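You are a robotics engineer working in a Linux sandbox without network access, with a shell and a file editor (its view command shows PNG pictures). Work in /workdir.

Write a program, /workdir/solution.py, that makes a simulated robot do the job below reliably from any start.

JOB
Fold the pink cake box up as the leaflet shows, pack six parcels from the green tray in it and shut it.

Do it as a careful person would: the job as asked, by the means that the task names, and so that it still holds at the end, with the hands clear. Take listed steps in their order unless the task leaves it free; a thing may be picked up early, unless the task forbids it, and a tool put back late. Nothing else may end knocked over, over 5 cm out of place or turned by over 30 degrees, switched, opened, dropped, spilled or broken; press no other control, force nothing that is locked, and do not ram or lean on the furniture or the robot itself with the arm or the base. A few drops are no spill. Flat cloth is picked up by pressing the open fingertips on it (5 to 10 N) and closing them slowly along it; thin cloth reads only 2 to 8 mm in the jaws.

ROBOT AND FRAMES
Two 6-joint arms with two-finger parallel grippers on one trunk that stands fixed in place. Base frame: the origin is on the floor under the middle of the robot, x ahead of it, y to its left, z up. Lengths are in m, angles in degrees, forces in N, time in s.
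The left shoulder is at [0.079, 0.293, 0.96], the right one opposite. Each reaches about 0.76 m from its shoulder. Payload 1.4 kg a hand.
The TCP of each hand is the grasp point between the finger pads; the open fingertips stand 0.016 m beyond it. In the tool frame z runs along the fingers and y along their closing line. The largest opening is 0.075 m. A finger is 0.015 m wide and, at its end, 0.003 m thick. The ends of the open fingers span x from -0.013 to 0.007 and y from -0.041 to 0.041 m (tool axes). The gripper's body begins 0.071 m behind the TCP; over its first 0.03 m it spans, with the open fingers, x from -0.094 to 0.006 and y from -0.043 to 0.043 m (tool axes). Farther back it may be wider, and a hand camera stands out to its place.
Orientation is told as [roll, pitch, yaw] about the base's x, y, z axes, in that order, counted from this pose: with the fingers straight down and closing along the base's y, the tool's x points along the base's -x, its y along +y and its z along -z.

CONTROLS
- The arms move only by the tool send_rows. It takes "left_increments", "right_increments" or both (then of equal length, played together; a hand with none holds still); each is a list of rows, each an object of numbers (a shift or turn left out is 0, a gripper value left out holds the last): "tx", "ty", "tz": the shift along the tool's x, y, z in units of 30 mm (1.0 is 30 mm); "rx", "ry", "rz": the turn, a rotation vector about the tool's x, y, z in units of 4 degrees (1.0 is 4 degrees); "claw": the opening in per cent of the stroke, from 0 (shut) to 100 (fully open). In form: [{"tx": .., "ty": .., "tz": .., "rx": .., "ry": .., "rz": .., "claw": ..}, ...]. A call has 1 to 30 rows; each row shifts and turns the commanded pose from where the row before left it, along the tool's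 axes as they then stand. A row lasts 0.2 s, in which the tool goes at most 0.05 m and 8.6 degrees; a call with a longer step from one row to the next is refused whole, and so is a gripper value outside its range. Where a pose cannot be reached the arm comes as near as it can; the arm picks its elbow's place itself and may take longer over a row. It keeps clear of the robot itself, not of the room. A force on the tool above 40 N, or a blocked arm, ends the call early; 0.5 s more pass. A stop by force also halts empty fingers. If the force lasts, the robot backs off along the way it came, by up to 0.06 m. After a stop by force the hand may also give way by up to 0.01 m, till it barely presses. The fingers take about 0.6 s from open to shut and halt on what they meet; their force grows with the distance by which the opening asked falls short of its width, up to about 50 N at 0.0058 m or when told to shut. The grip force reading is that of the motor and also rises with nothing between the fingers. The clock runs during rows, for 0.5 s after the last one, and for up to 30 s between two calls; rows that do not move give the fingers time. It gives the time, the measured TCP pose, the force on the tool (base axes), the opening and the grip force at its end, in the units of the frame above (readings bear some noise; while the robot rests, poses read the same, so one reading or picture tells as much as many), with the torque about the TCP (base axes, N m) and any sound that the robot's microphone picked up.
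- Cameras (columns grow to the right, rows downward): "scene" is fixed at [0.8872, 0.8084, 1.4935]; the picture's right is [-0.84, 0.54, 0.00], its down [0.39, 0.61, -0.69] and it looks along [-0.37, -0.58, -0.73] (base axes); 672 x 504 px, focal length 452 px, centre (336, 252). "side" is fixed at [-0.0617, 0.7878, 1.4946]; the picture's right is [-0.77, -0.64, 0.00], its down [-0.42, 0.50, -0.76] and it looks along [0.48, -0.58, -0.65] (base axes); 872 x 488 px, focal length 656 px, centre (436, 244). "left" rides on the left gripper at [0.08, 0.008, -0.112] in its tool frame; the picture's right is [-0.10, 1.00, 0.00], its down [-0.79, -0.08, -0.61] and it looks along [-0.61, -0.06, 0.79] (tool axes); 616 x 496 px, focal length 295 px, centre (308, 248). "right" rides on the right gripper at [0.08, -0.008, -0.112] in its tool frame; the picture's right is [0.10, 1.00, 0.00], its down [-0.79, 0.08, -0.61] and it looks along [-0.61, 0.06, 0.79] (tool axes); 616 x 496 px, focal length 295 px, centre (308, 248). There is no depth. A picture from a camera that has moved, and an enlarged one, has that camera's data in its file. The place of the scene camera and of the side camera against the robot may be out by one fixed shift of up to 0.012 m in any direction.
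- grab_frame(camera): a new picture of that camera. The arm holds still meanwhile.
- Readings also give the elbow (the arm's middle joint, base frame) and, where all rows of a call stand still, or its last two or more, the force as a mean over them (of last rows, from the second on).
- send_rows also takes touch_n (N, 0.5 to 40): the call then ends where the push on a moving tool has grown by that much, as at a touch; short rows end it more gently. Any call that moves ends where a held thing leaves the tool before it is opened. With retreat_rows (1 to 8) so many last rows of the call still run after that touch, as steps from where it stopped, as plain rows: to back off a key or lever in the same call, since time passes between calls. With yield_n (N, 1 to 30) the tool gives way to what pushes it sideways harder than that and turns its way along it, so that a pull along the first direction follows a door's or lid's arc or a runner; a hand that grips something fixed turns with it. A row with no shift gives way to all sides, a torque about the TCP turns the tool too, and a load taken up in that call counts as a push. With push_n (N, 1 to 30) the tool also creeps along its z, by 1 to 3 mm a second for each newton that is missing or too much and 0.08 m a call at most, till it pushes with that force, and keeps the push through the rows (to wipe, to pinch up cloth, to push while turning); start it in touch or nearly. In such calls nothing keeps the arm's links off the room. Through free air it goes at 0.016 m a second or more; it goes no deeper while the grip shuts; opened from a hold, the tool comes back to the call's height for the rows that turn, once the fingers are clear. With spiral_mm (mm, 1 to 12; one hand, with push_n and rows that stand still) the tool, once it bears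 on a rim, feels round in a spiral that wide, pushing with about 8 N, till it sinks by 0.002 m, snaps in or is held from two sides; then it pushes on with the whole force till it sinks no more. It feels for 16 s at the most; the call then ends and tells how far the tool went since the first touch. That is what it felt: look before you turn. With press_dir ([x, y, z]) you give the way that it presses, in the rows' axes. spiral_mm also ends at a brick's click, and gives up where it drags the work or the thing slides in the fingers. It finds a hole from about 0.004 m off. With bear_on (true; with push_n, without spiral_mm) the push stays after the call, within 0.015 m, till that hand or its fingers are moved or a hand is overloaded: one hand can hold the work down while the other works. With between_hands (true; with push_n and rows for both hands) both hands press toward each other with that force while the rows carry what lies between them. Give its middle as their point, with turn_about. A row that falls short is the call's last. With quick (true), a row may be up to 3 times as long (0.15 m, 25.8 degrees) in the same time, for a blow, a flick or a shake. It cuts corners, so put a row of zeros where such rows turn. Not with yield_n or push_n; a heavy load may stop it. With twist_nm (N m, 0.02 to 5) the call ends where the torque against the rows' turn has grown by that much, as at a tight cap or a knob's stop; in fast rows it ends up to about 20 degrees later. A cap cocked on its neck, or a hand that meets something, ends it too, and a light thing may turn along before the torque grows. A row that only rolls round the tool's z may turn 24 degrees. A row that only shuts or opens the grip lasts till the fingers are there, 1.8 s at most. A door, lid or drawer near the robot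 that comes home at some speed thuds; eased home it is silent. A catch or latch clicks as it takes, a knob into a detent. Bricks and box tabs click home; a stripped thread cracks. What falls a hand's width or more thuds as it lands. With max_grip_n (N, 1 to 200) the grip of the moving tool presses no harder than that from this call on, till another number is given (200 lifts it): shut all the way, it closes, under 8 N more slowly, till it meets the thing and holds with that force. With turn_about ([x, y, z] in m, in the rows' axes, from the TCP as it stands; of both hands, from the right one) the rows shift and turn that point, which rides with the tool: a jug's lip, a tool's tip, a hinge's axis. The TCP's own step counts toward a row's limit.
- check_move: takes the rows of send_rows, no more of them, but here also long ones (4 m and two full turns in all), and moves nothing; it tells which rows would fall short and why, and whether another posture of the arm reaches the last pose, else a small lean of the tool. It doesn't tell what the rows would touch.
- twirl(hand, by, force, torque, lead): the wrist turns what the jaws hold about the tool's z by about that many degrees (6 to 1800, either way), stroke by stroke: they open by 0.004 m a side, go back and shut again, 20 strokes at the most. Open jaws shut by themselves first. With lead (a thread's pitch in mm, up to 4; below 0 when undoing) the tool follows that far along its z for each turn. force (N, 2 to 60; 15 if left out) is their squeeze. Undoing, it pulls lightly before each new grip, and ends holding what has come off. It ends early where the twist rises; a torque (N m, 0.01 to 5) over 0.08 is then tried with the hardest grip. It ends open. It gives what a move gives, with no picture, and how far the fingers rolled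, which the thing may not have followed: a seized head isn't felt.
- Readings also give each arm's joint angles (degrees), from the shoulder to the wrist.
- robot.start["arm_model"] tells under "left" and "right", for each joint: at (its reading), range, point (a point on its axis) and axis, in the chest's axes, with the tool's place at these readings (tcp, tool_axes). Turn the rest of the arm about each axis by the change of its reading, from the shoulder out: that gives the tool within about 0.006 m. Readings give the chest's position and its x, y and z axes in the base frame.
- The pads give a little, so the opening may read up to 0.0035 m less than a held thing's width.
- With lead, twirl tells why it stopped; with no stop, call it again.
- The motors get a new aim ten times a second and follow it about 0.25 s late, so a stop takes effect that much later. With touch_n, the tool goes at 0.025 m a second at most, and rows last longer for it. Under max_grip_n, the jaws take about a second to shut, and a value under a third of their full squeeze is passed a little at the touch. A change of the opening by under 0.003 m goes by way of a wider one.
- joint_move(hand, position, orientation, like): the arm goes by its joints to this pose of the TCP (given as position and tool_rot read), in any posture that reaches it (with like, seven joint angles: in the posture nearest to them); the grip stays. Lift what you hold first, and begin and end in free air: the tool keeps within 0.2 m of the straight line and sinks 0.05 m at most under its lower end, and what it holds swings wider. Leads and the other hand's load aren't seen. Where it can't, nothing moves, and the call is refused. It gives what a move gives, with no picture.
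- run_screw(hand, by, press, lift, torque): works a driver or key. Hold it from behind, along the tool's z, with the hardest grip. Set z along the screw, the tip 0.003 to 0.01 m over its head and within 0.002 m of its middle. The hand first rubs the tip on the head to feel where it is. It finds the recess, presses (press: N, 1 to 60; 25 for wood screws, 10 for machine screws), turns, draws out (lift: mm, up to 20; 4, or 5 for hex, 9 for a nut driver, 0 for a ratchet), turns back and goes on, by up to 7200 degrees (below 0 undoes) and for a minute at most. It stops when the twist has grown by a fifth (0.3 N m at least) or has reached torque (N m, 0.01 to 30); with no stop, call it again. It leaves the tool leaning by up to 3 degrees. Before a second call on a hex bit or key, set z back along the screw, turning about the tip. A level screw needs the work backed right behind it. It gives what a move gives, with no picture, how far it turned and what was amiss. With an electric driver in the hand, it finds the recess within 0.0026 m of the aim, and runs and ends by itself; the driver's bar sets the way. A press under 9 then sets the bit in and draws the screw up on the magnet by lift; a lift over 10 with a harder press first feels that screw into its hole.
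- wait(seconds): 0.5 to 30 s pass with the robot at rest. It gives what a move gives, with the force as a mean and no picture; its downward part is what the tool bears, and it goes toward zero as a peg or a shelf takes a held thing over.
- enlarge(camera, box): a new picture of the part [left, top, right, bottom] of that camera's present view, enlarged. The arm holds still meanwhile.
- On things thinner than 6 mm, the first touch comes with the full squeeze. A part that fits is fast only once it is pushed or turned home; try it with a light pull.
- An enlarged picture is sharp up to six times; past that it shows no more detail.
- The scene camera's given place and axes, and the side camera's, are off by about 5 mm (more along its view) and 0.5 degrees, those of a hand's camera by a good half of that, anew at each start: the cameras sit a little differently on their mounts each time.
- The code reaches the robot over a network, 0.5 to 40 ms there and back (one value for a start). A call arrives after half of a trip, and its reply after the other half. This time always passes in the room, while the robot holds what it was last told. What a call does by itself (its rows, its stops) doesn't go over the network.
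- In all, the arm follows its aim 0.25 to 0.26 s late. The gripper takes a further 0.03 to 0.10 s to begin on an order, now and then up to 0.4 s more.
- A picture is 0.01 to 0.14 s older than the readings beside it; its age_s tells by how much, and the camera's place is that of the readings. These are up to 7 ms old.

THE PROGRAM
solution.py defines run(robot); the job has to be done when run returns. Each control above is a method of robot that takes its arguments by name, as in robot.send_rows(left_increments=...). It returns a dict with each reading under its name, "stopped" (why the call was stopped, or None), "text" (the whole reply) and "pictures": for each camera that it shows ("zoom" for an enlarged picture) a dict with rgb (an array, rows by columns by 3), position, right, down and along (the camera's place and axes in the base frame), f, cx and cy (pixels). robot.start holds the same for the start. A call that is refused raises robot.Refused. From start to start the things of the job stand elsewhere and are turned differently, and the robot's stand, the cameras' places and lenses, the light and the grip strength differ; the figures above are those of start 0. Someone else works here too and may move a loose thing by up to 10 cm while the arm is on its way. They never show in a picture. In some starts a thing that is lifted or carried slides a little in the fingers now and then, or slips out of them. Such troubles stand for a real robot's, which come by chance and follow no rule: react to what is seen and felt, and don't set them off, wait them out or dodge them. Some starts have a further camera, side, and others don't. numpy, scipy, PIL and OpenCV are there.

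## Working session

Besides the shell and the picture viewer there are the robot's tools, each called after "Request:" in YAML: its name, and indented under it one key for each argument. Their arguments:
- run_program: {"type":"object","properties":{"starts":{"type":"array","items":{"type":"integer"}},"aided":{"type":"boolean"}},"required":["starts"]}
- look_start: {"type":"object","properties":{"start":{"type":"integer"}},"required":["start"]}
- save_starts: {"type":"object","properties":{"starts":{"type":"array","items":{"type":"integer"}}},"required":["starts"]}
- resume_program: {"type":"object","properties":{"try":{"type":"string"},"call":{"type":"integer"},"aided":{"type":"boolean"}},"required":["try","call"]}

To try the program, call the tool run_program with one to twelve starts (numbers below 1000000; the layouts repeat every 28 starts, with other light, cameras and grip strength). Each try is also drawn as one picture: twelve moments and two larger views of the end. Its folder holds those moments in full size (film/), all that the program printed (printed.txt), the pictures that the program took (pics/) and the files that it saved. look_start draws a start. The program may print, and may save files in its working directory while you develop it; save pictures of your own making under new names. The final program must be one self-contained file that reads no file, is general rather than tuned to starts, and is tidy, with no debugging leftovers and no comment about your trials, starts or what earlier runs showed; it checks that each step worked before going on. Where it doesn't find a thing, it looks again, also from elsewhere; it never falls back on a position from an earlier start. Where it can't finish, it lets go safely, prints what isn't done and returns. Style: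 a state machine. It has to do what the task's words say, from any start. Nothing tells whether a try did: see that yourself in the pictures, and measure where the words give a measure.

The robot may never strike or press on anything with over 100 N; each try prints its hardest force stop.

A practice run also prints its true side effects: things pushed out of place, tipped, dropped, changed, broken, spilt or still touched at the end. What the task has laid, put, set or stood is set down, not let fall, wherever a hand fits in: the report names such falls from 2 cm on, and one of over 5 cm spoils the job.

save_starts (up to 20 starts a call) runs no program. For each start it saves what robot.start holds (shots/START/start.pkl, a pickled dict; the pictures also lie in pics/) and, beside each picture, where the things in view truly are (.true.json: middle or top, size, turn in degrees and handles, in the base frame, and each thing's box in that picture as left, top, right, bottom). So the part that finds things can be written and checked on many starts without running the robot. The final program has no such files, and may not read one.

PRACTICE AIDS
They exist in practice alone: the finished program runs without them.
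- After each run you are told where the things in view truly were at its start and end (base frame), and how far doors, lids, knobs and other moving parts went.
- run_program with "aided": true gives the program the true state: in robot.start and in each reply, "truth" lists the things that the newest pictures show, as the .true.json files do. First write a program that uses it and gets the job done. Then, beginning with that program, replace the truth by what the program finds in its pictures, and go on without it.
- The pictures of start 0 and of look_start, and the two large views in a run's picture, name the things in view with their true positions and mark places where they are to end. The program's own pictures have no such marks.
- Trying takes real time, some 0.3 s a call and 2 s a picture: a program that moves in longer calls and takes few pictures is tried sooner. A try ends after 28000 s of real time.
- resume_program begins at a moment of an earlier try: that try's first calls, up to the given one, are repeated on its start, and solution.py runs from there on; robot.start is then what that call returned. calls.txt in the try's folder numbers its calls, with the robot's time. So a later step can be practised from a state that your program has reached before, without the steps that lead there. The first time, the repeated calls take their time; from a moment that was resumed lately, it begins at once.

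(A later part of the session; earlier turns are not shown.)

View /tmp/a.png

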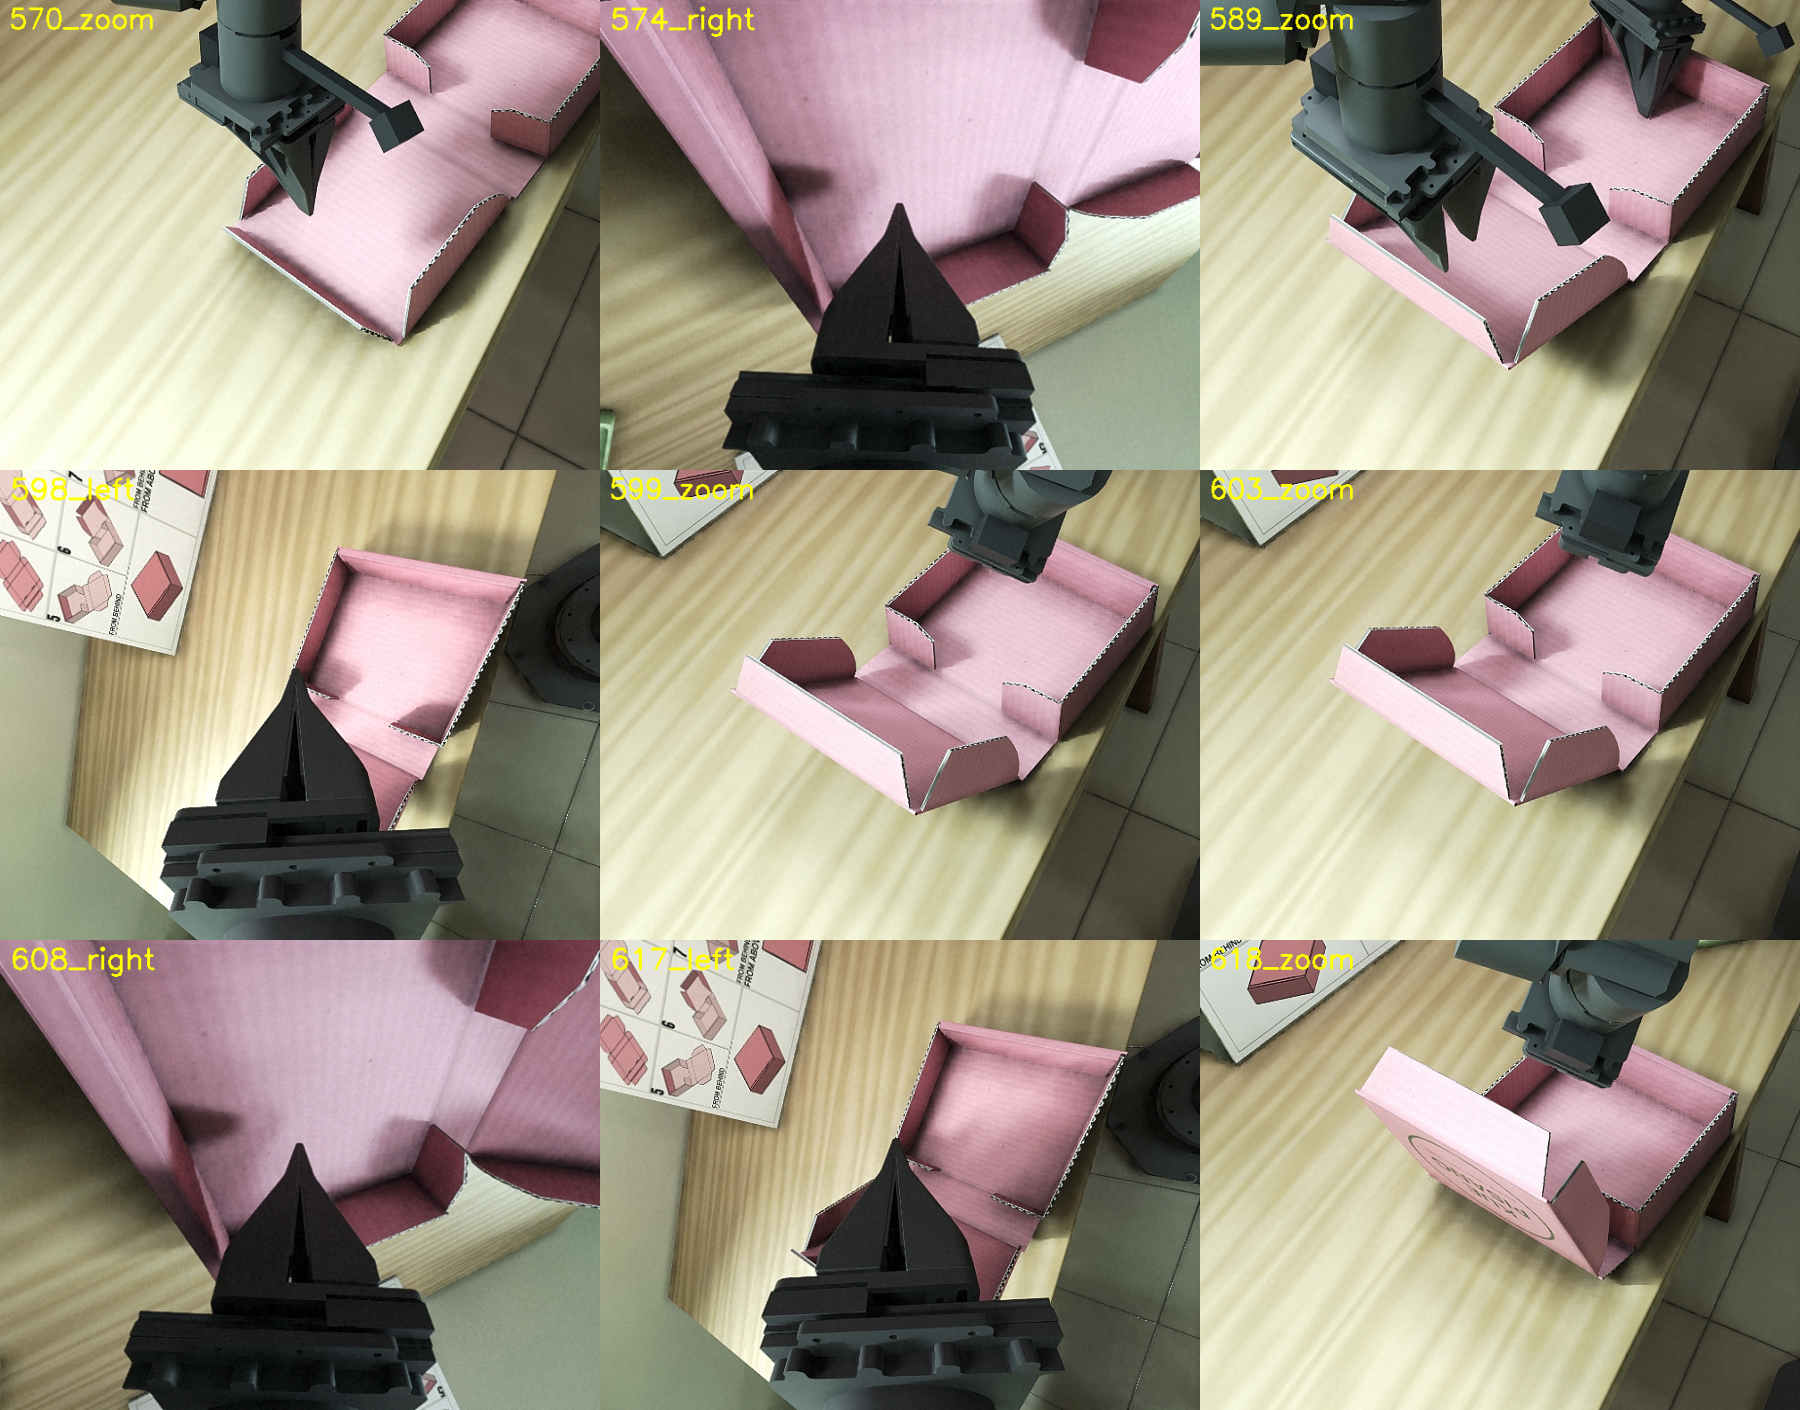

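View /tmp/b.png

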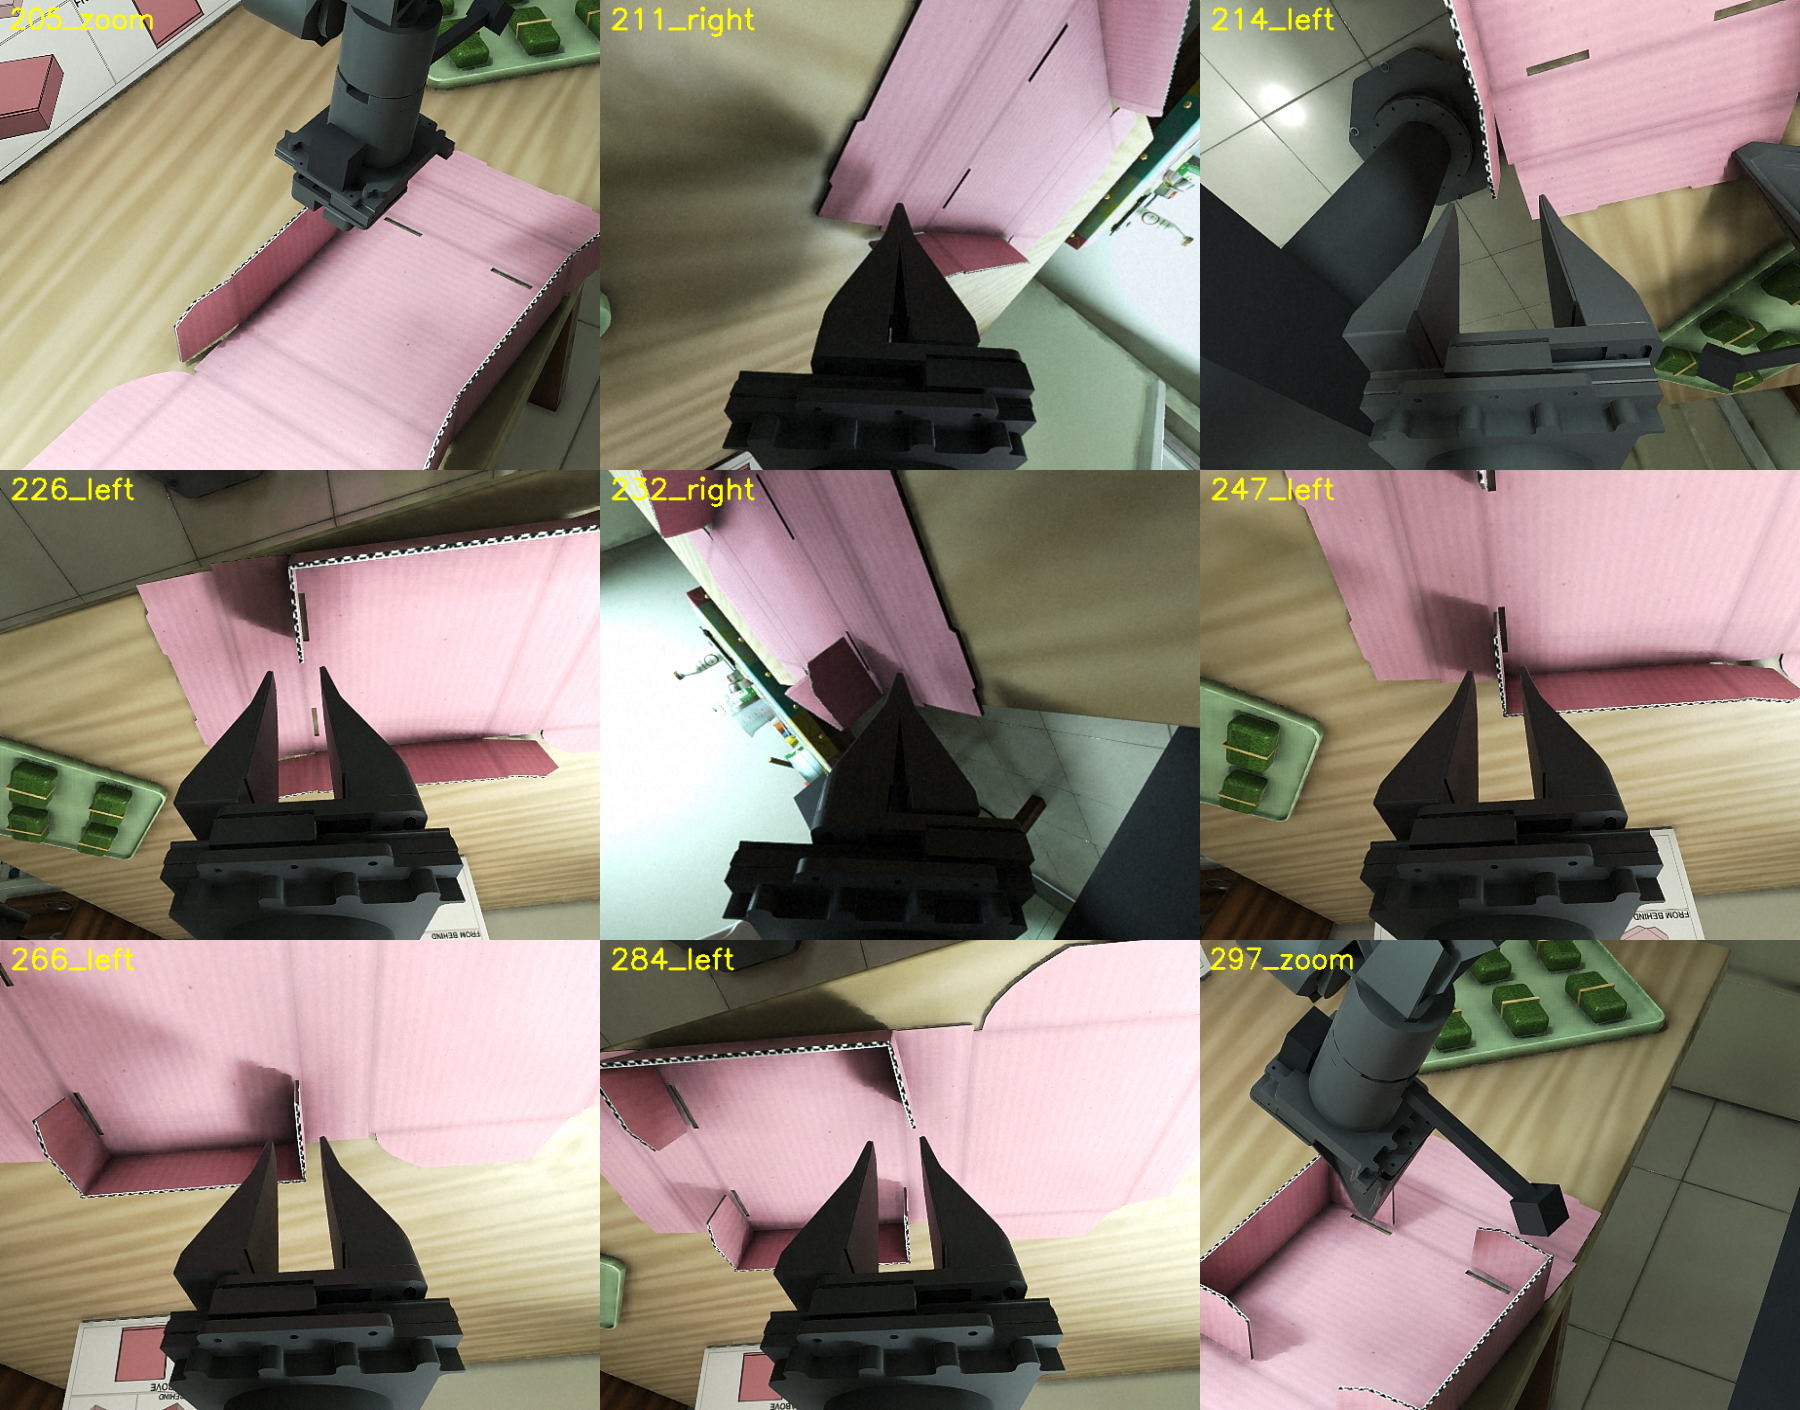

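```bash
cd /workdir; cat src/7_folds.py
```

```text
# ---------------------------------------------------------------- folding a flap with one hand
WIDE = 0.074
PIN = 23
STEEP = 43
# For each flap that lies flat at first: its length, and the stretch of its hinge that has a straight edge.
FLAPS = {'near': (0.04905, -0.068, 0.068), 'far': (0.04905, -0.068, 0.068),
         'near wing': (0.041, 0.199, 0.263), 'far wing': (0.041, -0.263, -0.199),
         'tuck': (0.04, -0.06, 0.06), 'inner': (0.0457, -0.024, 0.024)}


def fold_for(rest):
    """How far a crease must be folded, and held, to spring back to this angle."""
    return (rest + 6.2) / 0.648


class Section:
    """The plane across a crease, in which a hand with its jaws across that crease works.

    Points are (outward, up) from the hinge; with a tilt above 0 the fingers point outward. The hand may also be
    pitched along the hinge, and flipped. Its inner finger is the one on the parent panel's side.
    """

    def __init__(self, world, hinge, hand, offset, pitch, flip):
        self.world, self.hinge, self.hand, self.offset, self.pitch, self.flip = world, hinge, hand, offset, pitch, flip
        self.locate()

    def locate(self):
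        parent, point, out, _ = PANELS[self.hinge]
        fold, shift = self.world.frames()[parent]
        self.out = unit((fold @ out) * [1, 1, 0])
        self.along = cross(self.out, UP)
        self.origin = fold @ point + shift + self.offset * self.along
        self.origin[2] = TABLE + CARD / 2
        self.upright = about(self.out, self.pitch) @ np.column_stack([-self.flip * self.along, self.flip * self.out, -UP])
        self.corner = 0. if self.pitch == 0 else 0.005 if self.upright[2, 0] < 0 else -0.006

    def inner_tip(self, opening):
        return np.array([self.corner, -self.flip * opening / 2, FINGERTIP])

    def pose(self, point, tilt, opening):
        """The pose that puts the inner fingertip at this point."""
        tool = about(self.along, tilt) @ self.upright
        return self.origin + point[0] * self.out + point[1] * UP - tool @ self.inner_tip(opening), tool

    def press(self, force, opening, outer_share=0., inward=0.1):
        return -force * (UP + inward * self.out), self.inner_tip((opening + CARD) * (1 - 2 * outer_share))


def foothold(inset, tilt):
    """Where the inner fingertip stands on the parent panel."""
    return np.array([-inset, CARD / 2 + 0.003 * max(0, ray(tilt)[1])])


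def nip_span(length, angle, tilt, inset):
    """The opening at which the outer finger bears on the flap, and how far up that finger the flap's edge lies."""
    foot, outside = foothold(inset, tilt), ray(angle - 90)
    edge = length * ray(angle) + CARD / 2 * outside - foot
    opening = edge @ ray(tilt) if angle < 90 + tilt else (CARD / 2 - foot @ outside) / (ray(tilt) @ outside)
    return opening, edge @ ray(tilt + 90)


def plan_nip(world, hinge, inset, wanted, narrowest=0.065):
    """The handiest section across the crease, and how far the hand can tilt in it."""
    _, first, last = FLAPS[hinge]
    tilts, options = np.r_[-4, np.linspace(1, wanted, 11)], []
    for offset, pitch, flip in product(np.linspace(first, last, 5), (0, 12, -12, 24, -24), (1, -1)):
        section = Section(world, hinge, 'left', offset, pitch, flip)
        tcps, tools = map(np.array, zip(*(section.pose(foothold(inset, t), t, 0.065) for t in tilts)))
        joints, slack = world.arms['left'].reach(tcps, tools)
        closed = tcps + tools @ (section.inner_tip(0.065) - section.inner_tip(narrowest))
        slack = np.minimum(slack, world.arms['left'].reach(closed, tools)[1] + 3)
        free = (slack > np.interp(tilts, [20, 36], [5, 9])) & (np.abs(joints - joints[0]).max(1) < 2.5)
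        if free[tilts < 25].all():
            free[1:] &= world.room_for('left', tcps[1:], tools[1:], 0.065, carried_by([hinge])) > 0
            count = int(np.cumprod(free).sum())
            if count and tilts[count - 1] > 22:
                worth = (tilts[count - 1] - 0.3 * abs(pitch) + 0.4 * min(slack[:count].min(), 20)
                         - 80 * abs(offset - (first + last) / 2))
                options.append((worth, section, tilts[count - 1]))
    if not options:
        raise Trouble(f'the {hinge} flap is out of reach')
    return max(options, key=lambda option: option[0])[1:]


def nip(mover, hinge, goal):
    """Pin the parent panel with one fingertip, and fold the flap farther with the other.

    The edge of a low flap cannot slide on the finger, so the hand tilts about the pinning fingertip and carries it
    up; a steep flap is folded on by the jaws. From flat, it takes three nips or so.
    """
    world = mover.world
    length, start = FLAPS[hinge][0], max(world.angles[hinge], 0)
    flat, steep = start < 8, start > STEEP
    inset = min(0.9 * length, WIDE - (0.008 if steep else 0.005) - length * ray(start)[0])
    section, most = plan_nip(world, hinge, inset, *((36,) if flat else (40, 0.02) if steep else (min(52, goal - 82),)))
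    hand, arm = section.hand, mover.arms[section.hand]
    span, depth = nip_span(length, start, 0, inset)
    lean, share = (-2.8, 0.2) if flat else (0., 0.)

    def carried(tilt):
        """The opening with the edge still as far up the finger as at first."""
        return inset * ray(tilt)[0] + np.sqrt(max(length ** 2 - (max(depth, 0) + inset * ray(tilt)[1]) ** 2, 0))

    def over(height, opening=WIDE):
        return section.pose(foothold(inset, 0) + [0, height], lean, opening)

    def follow(*rows, **options):
        mover.follow(hand, *rows, insist=True, **options)

    edge = length * ray(start)[1]
    mover.travel(hand, over(edge + 0.012), WIDE)
    mover.confirm(hand)
    if abs(max(world.angles[hinge], 0) - start) > 6:
        return
    section.locate()
    world.loosen(hinge, 0, 36 if flat else 110)
    mover.settle(hand, over(edge + 0.008), 0.0012, 2)
    descent = [over(height) for height in np.linspace(edge + 0.008, 0.003, int(edge / 0.012) + 2)[1:]]
    follow(descent + [over(0)] * 3, None, [section.press(force, WIDE, share, 0) for force in [0] * (len(descent) + 1) + [5, 10]])
    if steep:
        tilts = np.linspace(0, most, int(most / 4.5) + 2)
        upright = nip_span(length, min(goal, 90), 0, inset)[0] - 0.001
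        openings = np.linspace(WIDE, upright, 7)[1:]
        follow([over(0, held(openings, k)) for k in range(7)], openings, [section.press(16, opening) for opening in openings])
        angles = np.r_[np.linspace(90, 100, len(tilts)), np.linspace(100, goal, max(int((goal - 100) / 4), 0) + 2)[1:]]
        tilts = np.r_[tilts, [most] * (len(angles) - len(tilts))]
        spans = np.array([nip_span(length, min(angle, goal), tilt, inset)[0] for angle, tilt in zip(angles, tilts)])
        for part in np.array_split(np.arange(len(tilts)), 3):
            follow([section.pose(foothold(inset, tilts[k]), tilts[k], spans[k]) for k in part], spans[part] - 0.0015,
                   [section.press(PIN, spans[k]) for k in part])
    else:
        follow([over(0, span - 0.001)] * 5, [span - 0.016],
               [section.press(force, span, share) for force in (13, 13, 13, 16, 19)], max_grip_n=9)
        tilts = np.r_[np.linspace(lean, 2, 8 if flat else 3), np.linspace(2, most, int(most / (2.6 if start < 20 else 4)) + 1)[1:]]
        spans = np.array([carried(tilt) for tilt in tilts]) + arm.opening - span
        squeezes = [13] if flat else [11 if start < 20 else 7, 7]
        for part, squeeze in zip(np.array_split(np.arange(len(tilts)), len(squeezes)), squeezes):
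            least = max(spans[part[-1]] - 0.007, nip_span(length, goal, tilts[part[-1]], inset)[0] - 0.001)
            follow([section.pose(foothold(inset, tilts[k]), tilts[k], spans[k]) for k in part], [least],
                   [section.press(PIN, spans[k]) for k in part], max_grip_n=squeeze)
    if not flat:
        mover.rest(6 if goal > 130 and steep else 3)
    openings = np.r_[arm.opening, np.linspace(arm.opening, WIDE, int((WIDE - arm.opening) / 0.011) + 2)]
    tilts = np.linspace(most, 10, int(most / 8) + 2)[1:]
    follow([section.pose(foothold(inset, most), most, opening) for opening in openings]
           + [section.pose(foothold(inset, t) + [0, 0.003 * k], t, WIDE) for k, t in enumerate(tilts)]
           + [section.pose([-inset, height], 10, WIDE) for height in (0.035, 0.065)],
           openings, [section.press(force, opening, 0, 0) for force, opening in
                      [*zip(np.linspace(12, 7, len(openings)), openings), (4, WIDE), (0, WIDE)]], max_grip_n=200)
    if arm.opening < 0.06 or arm.pose[0][2] < TABLE + 0.05:
        raise Trouble(f'the hand has not come free of the {hinge} flap')
    look_across(mover, section, (-0.14, -0.12, -0.1, -0.08) if flat else (-0.07, -0.05, -0.09) if steep else (-0.01, 0.01, -0.03))


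def look_across(mover, section, places):
    """Look at a flap from the first of these places across its crease that the hand reaches."""
    for outward in places:
        if mover.arms[section.hand].reach(*section.pose([outward, 0.085], 10, 0))[1] > 4:
            mover.travel(section.hand, section.pose([outward, 0.085], 10, 0), 0.)
            break
    mover.look(section.hand)


def look_again(mover, hinge):
    """A flap that was left in mid-fold is looked at across its crease: from above, two leans of it look alike."""
    if (hinge,) in mover.world.loose:
        section = plan_nip(mover.world, hinge, 0.03, 30)[0]
        mover.world.loosen(hinge, 0, 110)
        look_across(mover, section, (-0.09, -0.07, -0.05))


# ---------------------------------------------------------------- folding with both hands
def lowest_tip(tool):
    """The corner of the shut fingertips that comes down first."""
    return mm(*(np.clip(-tool[2, :2] * 12, -1, 1) * [5.5, 2.5]), 16)


def plan_pin(world, hand, spots, other):
    """The pose in which the shut fingers best hold the card down at one of these spots of the box."""
    away = unit(world.box_place - world.arms[hand].points[0])[:2]
    motions = []
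    for spot in spots:
        point = np.r_[world.in_room(spot)[:2], TABLE + CARD]
        point[0] = max(point[0], world.table_edge + 0.025)
        motions += [(0.3 * cost, [point + 0.004 * UP - tool @ lowest_tip(tool)], [tool])
                    for cost, tool in stances(25 * away, (0, 14, 28), range(-180, 180, 20))]
    for berth in (0.03, 0.008):
        if motion := handiest(world, hand, motions, 0, 0.003, other=other, berth=berth):
            return motion[1][0] - 0.004 * UP, motion[2][0]
    return None


def pin(mover, hand, pose, force):
    mover.travel(hand, raised(pose, 0.02), 0.)
    pose, = mover.confirm(hand, pose)
    mover.pins[hand] = pose, force
    mover.follow(hand, [raised(pose, height) for height in (0.013, 0.007, 0.002)] + [pose] * 3, None,
                 [(-part * force * UP, lowest_tip(pose[1])) for part in (0, 0, 0, 0.2, 0.6, 1)])
    return pose


def unpin(mover, hand, rise=0.04):
    pose, force = mover.pins.pop(hand)
    mover.follow(hand, [pose] * 2 + [raised(pose, height) for height in (0.005, *np.arange(0.02, rise + 0.001, 0.02))], None,
                 [(-part * force * UP, lowest_tip(pose[1])) for part in (0.5, 0)])


def check_pinch(mover, panel):
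    if not 0.0008 < mover.arms['left'].opening < 0.0042:
        raise Trouble(f'the jaws have missed the {panel}')


def ear_grip(world, ear, angle, flip, pitch, lead=0):
    """The pose in which the jaws hold the upper edge of an ear of an upright wall, or stand askew by a lead."""
    wall, hinge, out, outline = PANELS[ear]
    fold, shift = world.frames({wall: 91, ear: angle})[ear]
    along = unit((world.frames({wall: 91, ear: angle + lead})[ear][0] @ out) * [1, 1, 0])
    tool = about(cross(along, UP), pitch) @ np.column_stack([flip * along, flip * cross(along, UP), -UP])
    return fold @ (hinge + 0.045 * out + [0.127 * np.sign(outline[0, 0]), 0, 0]) + shift - tool @ TIP, tool


def ear_limit(flip, pitch):
    """The angle of an ear at which the finger that holds it meets the wall."""
    reach = 0.038 - 0.017 * np.tan(np.radians(pitch + (41 if flip > 0 else 0)))
    return 175 - np.degrees(np.arctan2(0.0075, reach))


def plan_ear(world, ear):
    """The grip that turns an ear the farthest (flip, pitch, lead), the angle that it gets to, and the other hand's pin."""
    arm, start = world.arms['left'], world.angles[ear]
    spots = [mm(x, y, 0) for x, y in ((-62, -165), (0, -165), (62, -165), (-62, -115), (62, -115))]
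    for most, flip in product((157, 150, 143, 136), (-1, 1) if ear.startswith('near') else (1, -1)):
        motions = []
        for pitch, lead in product((0, 10, -10, 20, -20), (0, 12, 24)):
            end = min(most, ear_limit(flip, pitch))
            poses = [ear_grip(world, ear, angle, flip, pitch) for angle in np.linspace(start + lead, end, 7)]
            tcps, tools = map(np.array, zip(ear_grip(world, ear, start, flip, pitch, lead), *poses))
            motions.append((0.3 * abs(pitch) + 0.5 * lead + most - end, tcps, tools, flip, pitch, lead, end))
        if motion := handiest(world, 'left', motions, 0.004, 0, ignore=[ear, PANELS[ear][0]], other=[]):
            swept = [block for joints in arm.reach(*motion[1:3])[0] for block in arm.blocks(joints, 0.04)]
            if anchor := plan_pin(world, 'right', spots, swept):
                return *motion[3:], anchor
    raise Trouble(f'the {ear} is out of reach')


def turn_ear(mover, ear):
    """Pinch an ear and turn it about its crease, past the right angle and back; the other hand holds the box."""
    world = mover.world
    flip, pitch, lead, end, anchor = plan_ear(world, ear)
    mover.travel('left', raised(ear_grip(world, ear, world.angles[ear], flip, pitch, lead), 0.04), 0.044 + lead / 3000)
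    pin(mover, 'right', anchor, 14)
    mover.confirm('left')
    start, rest = world.angles[ear], min(89, 0.565 * (end - 13.5) + 10)
    first = ear_grip(world, ear, start, flip, pitch, lead)
    out, back = ([ear_grip(world, ear, angle, flip, pitch) for angle in np.linspace(a, b, int(abs(b - a) / 8) + 2)]
                 for a, b in ((start + lead, end), (end, rest)))
    world.loosen(ear, -30, 130)
    mover.settle('left', raised(first, 0.035), 0.002, 2)
    mover.follow('left', [raised(first, height) for height in (0.022, 0.01, 0, 0)])
    mover.follow('left', [between(first, out[0], share) for share in (0.3, 0.6, 1, 1, 1, 1)], 0.)
    check_pinch(mover, ear)
    mover.follow('left', out + out[-1:] * 18 + back + back[-1:])
    mover.follow('left', back[-1:] * 3 + [raised(back[-1], height) for height in (0.01, 0.03, 0.05)], 0.024)
    unpin(mover, 'right')
    mover.park('right')
    if not mover.glance('left'):
        raise Trouble('the box is not where it was')
    world.expect(ear, world.angles[ear], 4)


# ---------------------------------------------------------------- the front wall
LATCHED = 90, 84, 96
# The angles of the front wall, its rim and the inner wall: as lifted, half rolled, rolled but loose, and fast.
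FRONT_SHAPES = ([(front, 8, 10) for front in range(0, 55, 6)] + [(70, 65, 70), (80, 70, 85), LATCHED]
< truncated lines 277-304 >
... + 90), 0.))
    for angle in np.r_[90:187:8, 186, 186]:
        tip = top + radius * ray(angle) + np.interp(angle, [90, 180], [0.0045, CARD / 2]) * ray(angle - 90)
        backing = np.interp(angle, [90, 114, 162, 186], [0.006, 0.02, 0.02, 0.008])
        force = np.array([np.interp(angle, [130, 186], [-4, -2]), 7 * ray(angle)[0]])
        steps.append((tip, tilt, (backing - tip[0]) / ray(tilt)[0], force, 0.))
    return steps


def propping_steps(tilt):
    """A front that has been rolled before needs only to be pushed upright."""
    steps = [(mm(75, up), tilt, 0., np.zeros(2), 0.) for up in (85, 50, 24)]
    return steps + [(0.04 * ray(angle) + 0.003 * ray(angle - 90), tilt, 0., 2 * ray(angle + 90), 0.) for angle in range(20, 91, 7)]


def combing_steps(tilt):
    """Astride the front wall, the inner finger takes the inner wall down and the jaws shut it against the wall."""
    steps = [(mm(-35, up), tilt, 0.056, np.array([-press / 4, -press]), 0.)
             for up, press in ((85, 0), (62, 0), (48, 0), (40, 2), (35, 4), (35, 4))]
    steps += [(mm(-37, 34), part * tilt, 0.062, np.array([0., -4]), 0.) for part in (0.73, 0.46, 0.23, 0)]
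    return steps + [(mm(out, up), 0, (backing - out) / 1000, np.array([0., -press]), 0.) for out, up, backing, press in (
        (-35, 31, 20, 4), (-35, 29, 10, 4), (-34, 26, 3, 4), (-32, 22, 2, 3), (-27, 18, 2, 2), (-22, 16, 2, 0),
        (-17, 16, 1.5, 0), (-12, 16.5, 0.5, 0), (-8, 17, -1, 0), (-8, 17, -3.5, 0), (-8, 17, -3.5, 0))]


def pressing_steps(tilt):
    """The shut fingers press the rim down, so that the tabs sink into their slots."""
    return [(mm(-10, up), tilt, 0., np.array([0., -press]), 0.)
            for up, press in ((75, 0), (66, 0), (60, 0), (56, 0), (53, 5), (53, 10), (52, 15), (52, 20), (52, 25))]


class Stroke:
    """A hand's steps in a section across a wall, and how well they suit the arm."""

    def __init__(self, world, wall, hand, steps, offset, pitch, flip):
        self.world, self.hand, self.steps = world, hand, steps
        self.section = Section(world, wall, hand, offset, pitch, flip)
        self.openings = [step[2] for step in steps]
        self.locate()
        self.tcps, self.tools = map(np.array, zip(*self.poses))
        self.joints, slack = world.arms[hand].reach(self.tcps, self.tools)
        self.slack = slack.min() if np.ptp(self.joints, axis=0).max() < 2.5 else -1
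        self.worth = min(self.slack, 20) - 0.3 * abs(pitch)

    def locate(self):
        section = self.section
        section.locate()
        self.poses = [section.pose(tip, tilt, opening) for tip, tilt, opening, _, _ in self.steps]
        self.pushes = [(force[0] * section.out + force[1] * UP, section.inner_tip(opening * (1 - 2 * share)))
                       for _, _, opening, force, share in self.steps]

    def room(self, part=slice(None), other=()):
        ignore = carried_by([self.section.hinge]) | {'near front ear', 'far front ear'}
        return self.world.room_for(self.hand, self.tcps[part] + 0.004 * UP, self.tools[part], self.openings[part][-1],
                                   ignore, other=other).min()

    def swept(self, part=slice(None, None, 3)):
        arm = self.world.arms[self.hand]
        return [block for joints, opening in zip(self.joints[part], self.openings[part]) for block in arm.blocks(joints, opening)]

    def begin(self, mover, look):
        """Go to the first step, and suit the steps to what a look from there shows."""
        mover.travel(self.hand, self.poses[0], self.openings[0])
        if look:
            look(self.hand)
        self.locate()
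        mover.settle(self.hand, self.poses[0], 0.0012, 2)

    def run(self, mover, *marks):
        """Go through the steps from the first mark to the last, with a pause at each."""
        for part in map(slice, marks, marks[1:]):
            mover.follow(self.hand, self.poses[part], self.openings[part], self.pushes[part])


def strokes(world, hand, ways, offsets, pitches, wall='front'):
    """The strokes that a hand can make, the handiest first."""
    found = [Stroke(world, wall, hand, *choice) for choice in product(ways, offsets, pitches, (-1, 1))]
    return sorted((stroke for stroke in found if stroke.slack > 4 and stroke.room() > 0), key=lambda stroke: -stroke.worth)


def creasing_steps(start, tilt, press):
    """The shut fingers take a side wall over from outside, press it down firmly and let it come back."""
    def step(angle, force):
        lean = max(angle, 90 + tilt)
        tip = FLAPS['near'][0] * ray(angle) - 0.012 * ray(lean) + CARD / 2 * ray(lean - 90) + 0.003 * ray(tilt)
        return tip, tilt, 0., force * ray(angle + np.interp(angle, [90, 140], [90, 100])), 0.

    first = step(start, 0)[0] + 0.014 * ray(tilt)
    steps = [(first + up * ray(90 + min(tilt, 0)), tilt, 0., np.zeros(2), 0.) for up in (0.035, 0.018, 0)]
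    steps += [step(angle, 4.5) for angle in np.linspace(start, 125, int((125 - start) / 7) + 2)]
    steps += [step(angle, np.interp(angle, [125, 146], [4.5, press])) for angle in (130, 134, 138, 142, 146)]
    steps += [step(angle, force) for angle, force in ((143, press / 2), (136, 3), (126, 2), (116, 1), (106, 0), (96, 0), (86, 0))]
    return steps + [(mm(*tip), tilt, 0., np.zeros(2), 0.) for tip in ((20, 45), (20, 65), (15, 85))]


def plan_crease(world, wall, press):
    """The left hand's stroke that creases a side wall and the right hand's pin, or None."""
    ways = [creasing_steps(min(world.angles[wall], 80), tilt, press) for tilt in (-12, 0, 12, 24)]
    spots = [mm(x, -112, 0) for x in (0, -40, 40)]
    for stroke in strokes(world, 'left', ways, (0,), (0, 12, -12, 24, -24), wall):
        if anchor := plan_pin(world, 'right', spots, stroke.swept()):
            return stroke, anchor
    return None


def crease_wall(mover, wall, stroke, anchor):
    """Fold a side wall well past upright, so that it stays upright; the other hand holds the box."""
    world = mover.world
    start = world.angles[wall]
    mover.travel('left', stroke.poses[0], 0.)
    pin(mover, 'right', anchor, 20)
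    stroke.begin(mover, mover.confirm)
    if world.angles[wall] < start - 8:
        raise Trouble(f'the {wall} wall is lower than it seemed')
    world.loosen(wall, 20, 110)
    stroke.run(mover, 1, 3, -15, -10)
    mover.rest(6)
    stroke.run(mover, -10, None)
    unpin(mover, 'right')
    mover.park('right')
    for ear in carried_by([wall]) - {wall}:
        world.expect(ear, -11, 3)
    look_across(mover, stroke.section, (-0.07, -0.05, -0.09))


def floor_pin(world, stroke):
    return plan_pin(world, 'left', [mm(x, 30, 0) for x in (0, -30, 30)], stroke.swept() + stroke.swept(slice(-1, None)))


def plan_lift(world):
    for lift in strokes(world, 'right', [lifting_steps()], (0, -0.02, 0.02), range(-40, 41, 8))[:12]:
        if anchor := floor_pin(world, lift):
            return lift, anchor
    raise Trouble('the front cannot be lifted where the box lies')


def plan_roll(world, steps):
    """How the right hand rolls the front over, how the left one takes over from it, and where it first pins the floor."""
    rolls = strokes(world, 'right', [steps(tilt) for tilt in (-32, -42)], (0.068, -0.068), range(-24, 37, 12))
    combs = strokes(world, 'left', [combing_steps(tilt) for tilt in (14, 26)], (-0.06, -0.04, 0.04, 0.06), range(-24, 37, 12))
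    pairs = [(roll.worth + comb.worth - 1000 * max(0.02 - room, 0), roll, comb)
             for roll in rolls for holding in [roll.swept(slice(-1, None))] for comb in combs
             if roll.section.offset * comb.section.offset < 0 and (room := comb.room(slice(0, 6, 2), holding)) > 0]
    for _, roll, comb in sorted(pairs, key=lambda pair: -pair[0])[:12]:
        if anchor := floor_pin(world, roll):
            return roll, comb, anchor
    raise Trouble('the front cannot be rolled where the box lies')


def lift_front(mover):
    world = mover.world
    lift, anchor = plan_lift(world)
    pin(mover, 'left', anchor, 20)
    lift.begin(mover, mover.confirm)
    world.loosen('front', 0, 80)
    world.expect('rim', world.angles['rim'] + 3, 5)
    world.expect('inner', world.angles['inner'], 5)
    lift.run(mover, 0, 5, 9, 14, 20, 34, None)
    unpin(mover, 'left')
    mover.look('right')


def roll_front(mover, steps):
    """Bring the front up and its inner wall over. Returns the left hand's stroke, which ends holding the two together."""
    world = mover.world
    roll, comb, anchor = plan_roll(world, steps)
    pin(mover, 'left', anchor, 22)
    roll.begin(mover, mover.confirm)
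    roll.run(mover, 1, -10, -6, -3, None)
    for hinge, angle in (('front', 90), ('rim', 58), ('inner', 20)):
        world.expect(hinge, angle, 6)
    unpin(mover, 'left', 0.08)
    comb.begin(mover, mover.confirm)
    comb.run(mover, 1, 6)
    tip, tilt, opening = roll.steps[-1][:3]
    mover.follow('right', [roll.section.pose(tip + mm(*shift), tilt, opening)
                           for shift in ((2, 8), (10, 25), (30, 45), (60, 65), (95, 80))])
    comb.run(mover, 6, 10, 13, 16, 18, None)
    mover.follow('left', comb.poses[-1:] * 3, 0.0087)
    section, (tcp, tool) = comb.section, mover.arms['left'].pose
    world.move_box(section.origin, ((tcp + tool @ mm(0, 0, 6) - section.origin) @ section.out + 0.0033) * section.out,
                   np.degrees(angle_about(UP, section.out, section.flip * tool[:, 1])))
    for hinge, angle in zip(('front', 'rim', 'inner'), LATCHED):
        world.expect(hinge, angle, 3)
    return comb


def press_rim(mover, comb):
    """Press on the rim, and work the jaws that hold the walls together, till the tabs are home."""
    world = mover.world
    offsets = -np.sign(comb.section.offset) * np.array([0.068, 0.05])
    presses = strokes(world, 'right', [pressing_steps(tilt) for tilt in (-45, -55)], offsets, range(-24, 37, 12))
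    if mover.clicks >= 2 or not presses:
        return
    press = max(presses, key=lambda stroke: 1000 * min(stroke.room(other=world.arms['left'].blocks()), 0.015) + stroke.worth)
    press.begin(mover, None)
    press.run(mover, 1, 4, 5, 6, 7)
    for step, opening in ((7, 0.0087), (7, 0.0035), (7, 0.0092), (8, 0.005), (8, 0.0097), (5, 0.0035), (7, 0.0105)):
        if mover.clicks < 2:
            press.run(mover, step, step + 1)
            mover.follow('left', comb.poses[-1:] * 5, opening)
    mover.follow('right', press.poses[3::-1])


def release_front(mover, section):
    """Open wide before rising, so that a wall that is not fast cannot lift the box."""
    steps = ((-14, 20, 34), (-22, 22, 50), (-30, 24, 66), (-34, 26, 74), (-34, 26, 74), (-34, 45, 74), (-34, 65, 74), (-34, 90, 74))
    mover.follow('left', [section.pose(mm(out, up), 0, opening / 1000) for out, up, opening in steps],
                 [step[2] / 1000 for step in steps], max_grip_n=200)


# ---------------------------------------------------------------- shifting the box on the table
def tray_gap(world, lie):
    """How far the box would be from the tray if it lay so."""
    place, axes, half = world.blocks['tray']
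    corners = world.outline()
    points = np.vstack([corners + share * (np.roll(corners, 1, 0) - corners) for share in (0, 0.25, 0.5, 0.75)])
    points = (points - world.box_place) @ about(UP, lie[2] - world.box_lie[2]).T + np.r_[lie[:2], 0]
    return gap_to_block(((points - place) @ axes)[:, :2], -half[:2], half[:2]).min()


def clear_of_tray(world, lie, gap):
    """This lie of the box, or one so far to the left of it as leaves this gap to the tray."""
    lies = [lie + [0, shift, 0] for shift in np.arange(0, 0.2, 0.005)]
    return next((lie for lie in lies if tray_gap(world, lie) > gap), lies[-1])


def route(world, goal):
    """The lies through which the box goes to a goal without touching the tray."""
    start = world.box_lie
    least = min(tray_gap(world, start) - 0.003, 0.02)
    for detour in (0, 0.03, 0.06, 0.1):
        marks, lies = [start, start + [0, detour, 0], goal + [0, detour, 0], goal], [start]
        for a, b in zip(marks, marks[1:]):
            count = int(np.ceil(max(np.linalg.norm((b - a)[:2]) / 0.008, abs(b - a)[2] / 2)))
            lies += list(np.linspace(a, b, count + 1)[1:])
        if all(tray_gap(world, lie) > least for lie in lies[::2]):
            break
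    return lies


def drag_blank(mover, goal):
    """Press on the flat blank and draw it along; it lags behind the fingertips, and cannot be turned so."""
    world, arm = mover.world, mover.arms['left']
    shifts = np.array([1.2 * (lie - world.box_lie) * [1, 1, 0] for lie in route(world, goal)])
    point = np.r_[world.in_room(mm(0, 20, 0))[:2], TABLE + CARD]
    motions = [(0.5 * cost, point + 0.004 * UP + shifts[[0, len(shifts) // 2, -1]] - tool @ lowest_tip(tool), [tool] * 3)
               for cost, tool in stances()]
    motion = handiest(world, 'left', motions, 0, 0)
    if motion is None:
        raise Trouble('the blank is out of reach')
    tcp, tool = pin(mover, 'left', (motion[1][0] - 0.004 * UP, motion[2][0]), 6)
    start = arm.pose[0]
    mover.follow('left', [(tcp + shift, tool) for shift in shifts[1:]], None,
                 [(3 * unit(step) - 6 * UP, lowest_tip(tool)) for step in np.diff(shifts, axis=0)])
    world.move_box(start, 0.85 * (arm.pose[0] - start) * [1, 1, 0], 0)
    mover.pins.clear()
    mover.follow('left', [raised(arm.pose, height) for height in (0, 0, 0.01, 0.04, 0.08, 0.11, 0.11)])
    mover.look('left', 0.05)


def slide_box(mover, goal):
    """Pinch the near wall, and take the box by it to a lie."""
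    world, arm, lies = mover.world, mover.arms['left'], route(mover.world, goal)
    motions = []
    for offset, pitch, flip in product((0, 0.035, -0.035), (0, 12, -12, 24, -24), (1, -1)):
        grip = Section(world, 'near', 'left', offset, pitch, flip).pose([-CARD / 2, 0.026], 0, CARD)
        poses = [carried_along(grip, lies[0], lies[k]) for k in (0, len(lies) // 2, -1)]
        motions.append((0.4 * abs(pitch) + 100 * abs(offset), *map(np.array, zip(*poses))))
    motion = handiest(world, 'left', motions, CARD, 0, ignore=list(PANELS))
    if motion is None:
        raise Trouble('the near wall is out of reach')
    grip = motion[1][0], motion[2][0]
    mover.travel('left', raised(grip, 0.04), 0.026 + 0.1 * abs(ray(world.angles['near'])[0]))
    grip, = mover.confirm('left', grip)
    lies = route(world, goal)
    mover.settle('left', raised(grip, 0.035), 0.002, 2)
    mover.follow('left', [raised(grip, height) for height in (0.022, 0.01, 0, 0)])
    mover.grip('left', 0.)
    check_pinch(mover, 'near wall')
    start = arm.pose
    mover.follow('left', [carried_along(raised(grip, 0.002), lies[0], lie) for lie in lies + lies[-1:] * 2])
    end = arm.pose
    world.move_box(start[0], (end[0] - start[0]) * [1, 1, 0], np.degrees(angle_about(UP, start[1][:, 1], end[1][:, 1])))
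    mover.follow('left', [raised(end, height) for height in (0, 0, 0, 0.01, 0.03, 0.06, 0.08)], 0.024)
    mover.look('left')
```

```bash
cd /workdir; ls runs/077_start140; grep -n "STATE" runs/077_start140/log.txt | head -30 | cut -c1-400; ls dev; sed -n 1,200p dev/trace.py 2>/dev/null | head -80
```

```text
calls.txt
checks.pkl
film
film.png
log.pkl
log.txt
pics
printed.txt
solution.py
1:0 STATE survey t=0 [0 0 0] 
3:0 STATE calibrate t=0 [509 278 -15] 
12:31 STATE near_side t=57 [489 285 -14] 
33:119 STATE far_side t=204 [442 280 -15] nea=86 nfe=-9 nbe=-9
50:197 STATE ears t=329 [393 264 -13] nea=85 far=88 nfe=-9 ffe=-15 nbe=-9 fbe=-16
63:269 STATE front t=486 [398 266 -14] nea=86 far=89 nfe=89 ffe=89 nbe=89 fbe=89
74:313 STATE latch t=550 [396 278 -13] nea=86 far=89 rim=14 inn=4 fro=41 nfe=88 nbe=88 fbe=89
82:353 STATE recover t=605 [403 275 -13] nea=89 far=89 rim=81 inn=98 fro=90 nfe=90 ffe=90 nbe=88
85:357 STATE latch t=608 [402 275 -13] nea=89 far=89 rim=81 inn=98 fro=90 nfe=90 nbe=88 fbe=88
86:357 STATE lid_flaps t=608 [402 275 -13] nea=89 far=89 rim=81 inn=98 fro=90 nfe=90 nbe=88 fbe=88
112:471 STATE recover t=788 [407 219  -6] nea=90 far=89 nw=95 fw=38 nbe=88 fbe=88
115:477 STATE lid_flaps t=795 [387 217  -5] nea=90 far=89 nw=95 rim=81 inn=98 nfe=90 nbe=88 fbe=88
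134:561 STATE back t=917 [405 214  -9] nea=90 far=89 nw=95 fw=96 nbe=87 fbe=88 tuc=62
141:590 STATE count t=985 [407 216  -9] nea=90 nw=95 fw=96 rim=81 bac=41 nbe=89 fbe=90 tuc=68
142:612 STATE take t=1034 [407 216  -9] nea=90 nw=95 rim=81 bac=41 nbe=89 tuc=68
143:620 STATE put t=1049 [407 216  -9] nw=95 rim=81 inn=98 fro=90 ffe=90 tuc=68
145:628 STATE take t=1061 [406 219  -9] nea=90 far=89 nw=95 rim=81 inn=98 fro=90 nfe=90 ffe=90 tuc=68
146:638 STATE put t=1079 [406 219  -9] nea=90 far=89 rim=81 inn=98 fro=90 nfe=90 ffe=90 fbe=90
148:646 STATE take t=1088 [407 216  -9] far=89 fw=96 rim=81 inn=98 fro=90 bac=41 ffe=90 nbe=89 fbe=90
149:655 STATE put t=1105 [407 216  -9] nw=95 rim=81 fro=90 ffe=90 nbe=89 tuc=68
151:663 STATE take t=1116 [406 218  -9] nea=90 far=89 nw=95 rim=81 inn=98 fro=90 nfe=90 ffe=90 tuc=68
152:672 STATE put t=1133 [406 218  -9] nea=90 far=89 rim=81 inn=98 fro=90 nfe=90 ffe=90
154:681 STATE take t=1143 [408 216  -9] nea=90 nw=95 rim=81 inn=98 fro=90 bac=41 nfe=90 nbe=89 fbe=90
155:691 STATE put t=1161 [408 216  -9] nw=95 fw=96 bac=41 ffe=90 nbe=89 tuc=68
157:699 STATE take t=1172 [408 219  -9] nea=90 far=89 nw=95 rim=81 inn=98 fro=90 nfe=90 ffe=90 tuc=68
158:708 STATE put t=1189 [408 219  -9] nea=90 far=89 rim=81 inn=98 fro=90 nfe=90 ffe=90 fbe=90
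160:717 STATE take t=1199 [408 216  -9] nea=90 far=89 rim=81 inn=98 fro=90 bac=41 nbe=89 fbe=90
161:727 STATE put t=1216 [408 216  -9] nea=90 nw=95 fw=96 bac=41 nbe=89 tuc=68
163:735 STATE take t=1227 [408 217  -9] far=89 nw=95 rim=81 inn=98 fro=90 nfe=90 ffe=90 tuc=68
164:745 STATE put t=1246 [408 217  -9] nea=90 far=89 rim=81 inn=98 fro=90 nfe=90 ffe=90
a1.py
a2.py
a3.py
a4.py
a5.py
a6.py
base.py
common.py
dev.py
dev_old.py
drift.py
drop.py
dry.py
e1.py
e10.py
e11.py
e12.py
e13.py
e14.py
e15.py
e16.py
e17.py
e18.py
e19.py
e2.py
e20.py
e21.py
e22.py
e23.py
e3.py
e4.py
e5.py
e6.py
e7.py
e8.py
e9.py
ed.py
feas.py
fit0.py
flat.py
lib.py
maps.py
model.py
nips.py
pic.py
rb.py
reg.py
revision.py
t1.py
t2.py
t3.py
t4.py
t5.py
t6.py
tk.py
tr.py
tr2.py
v.py
x.py
```

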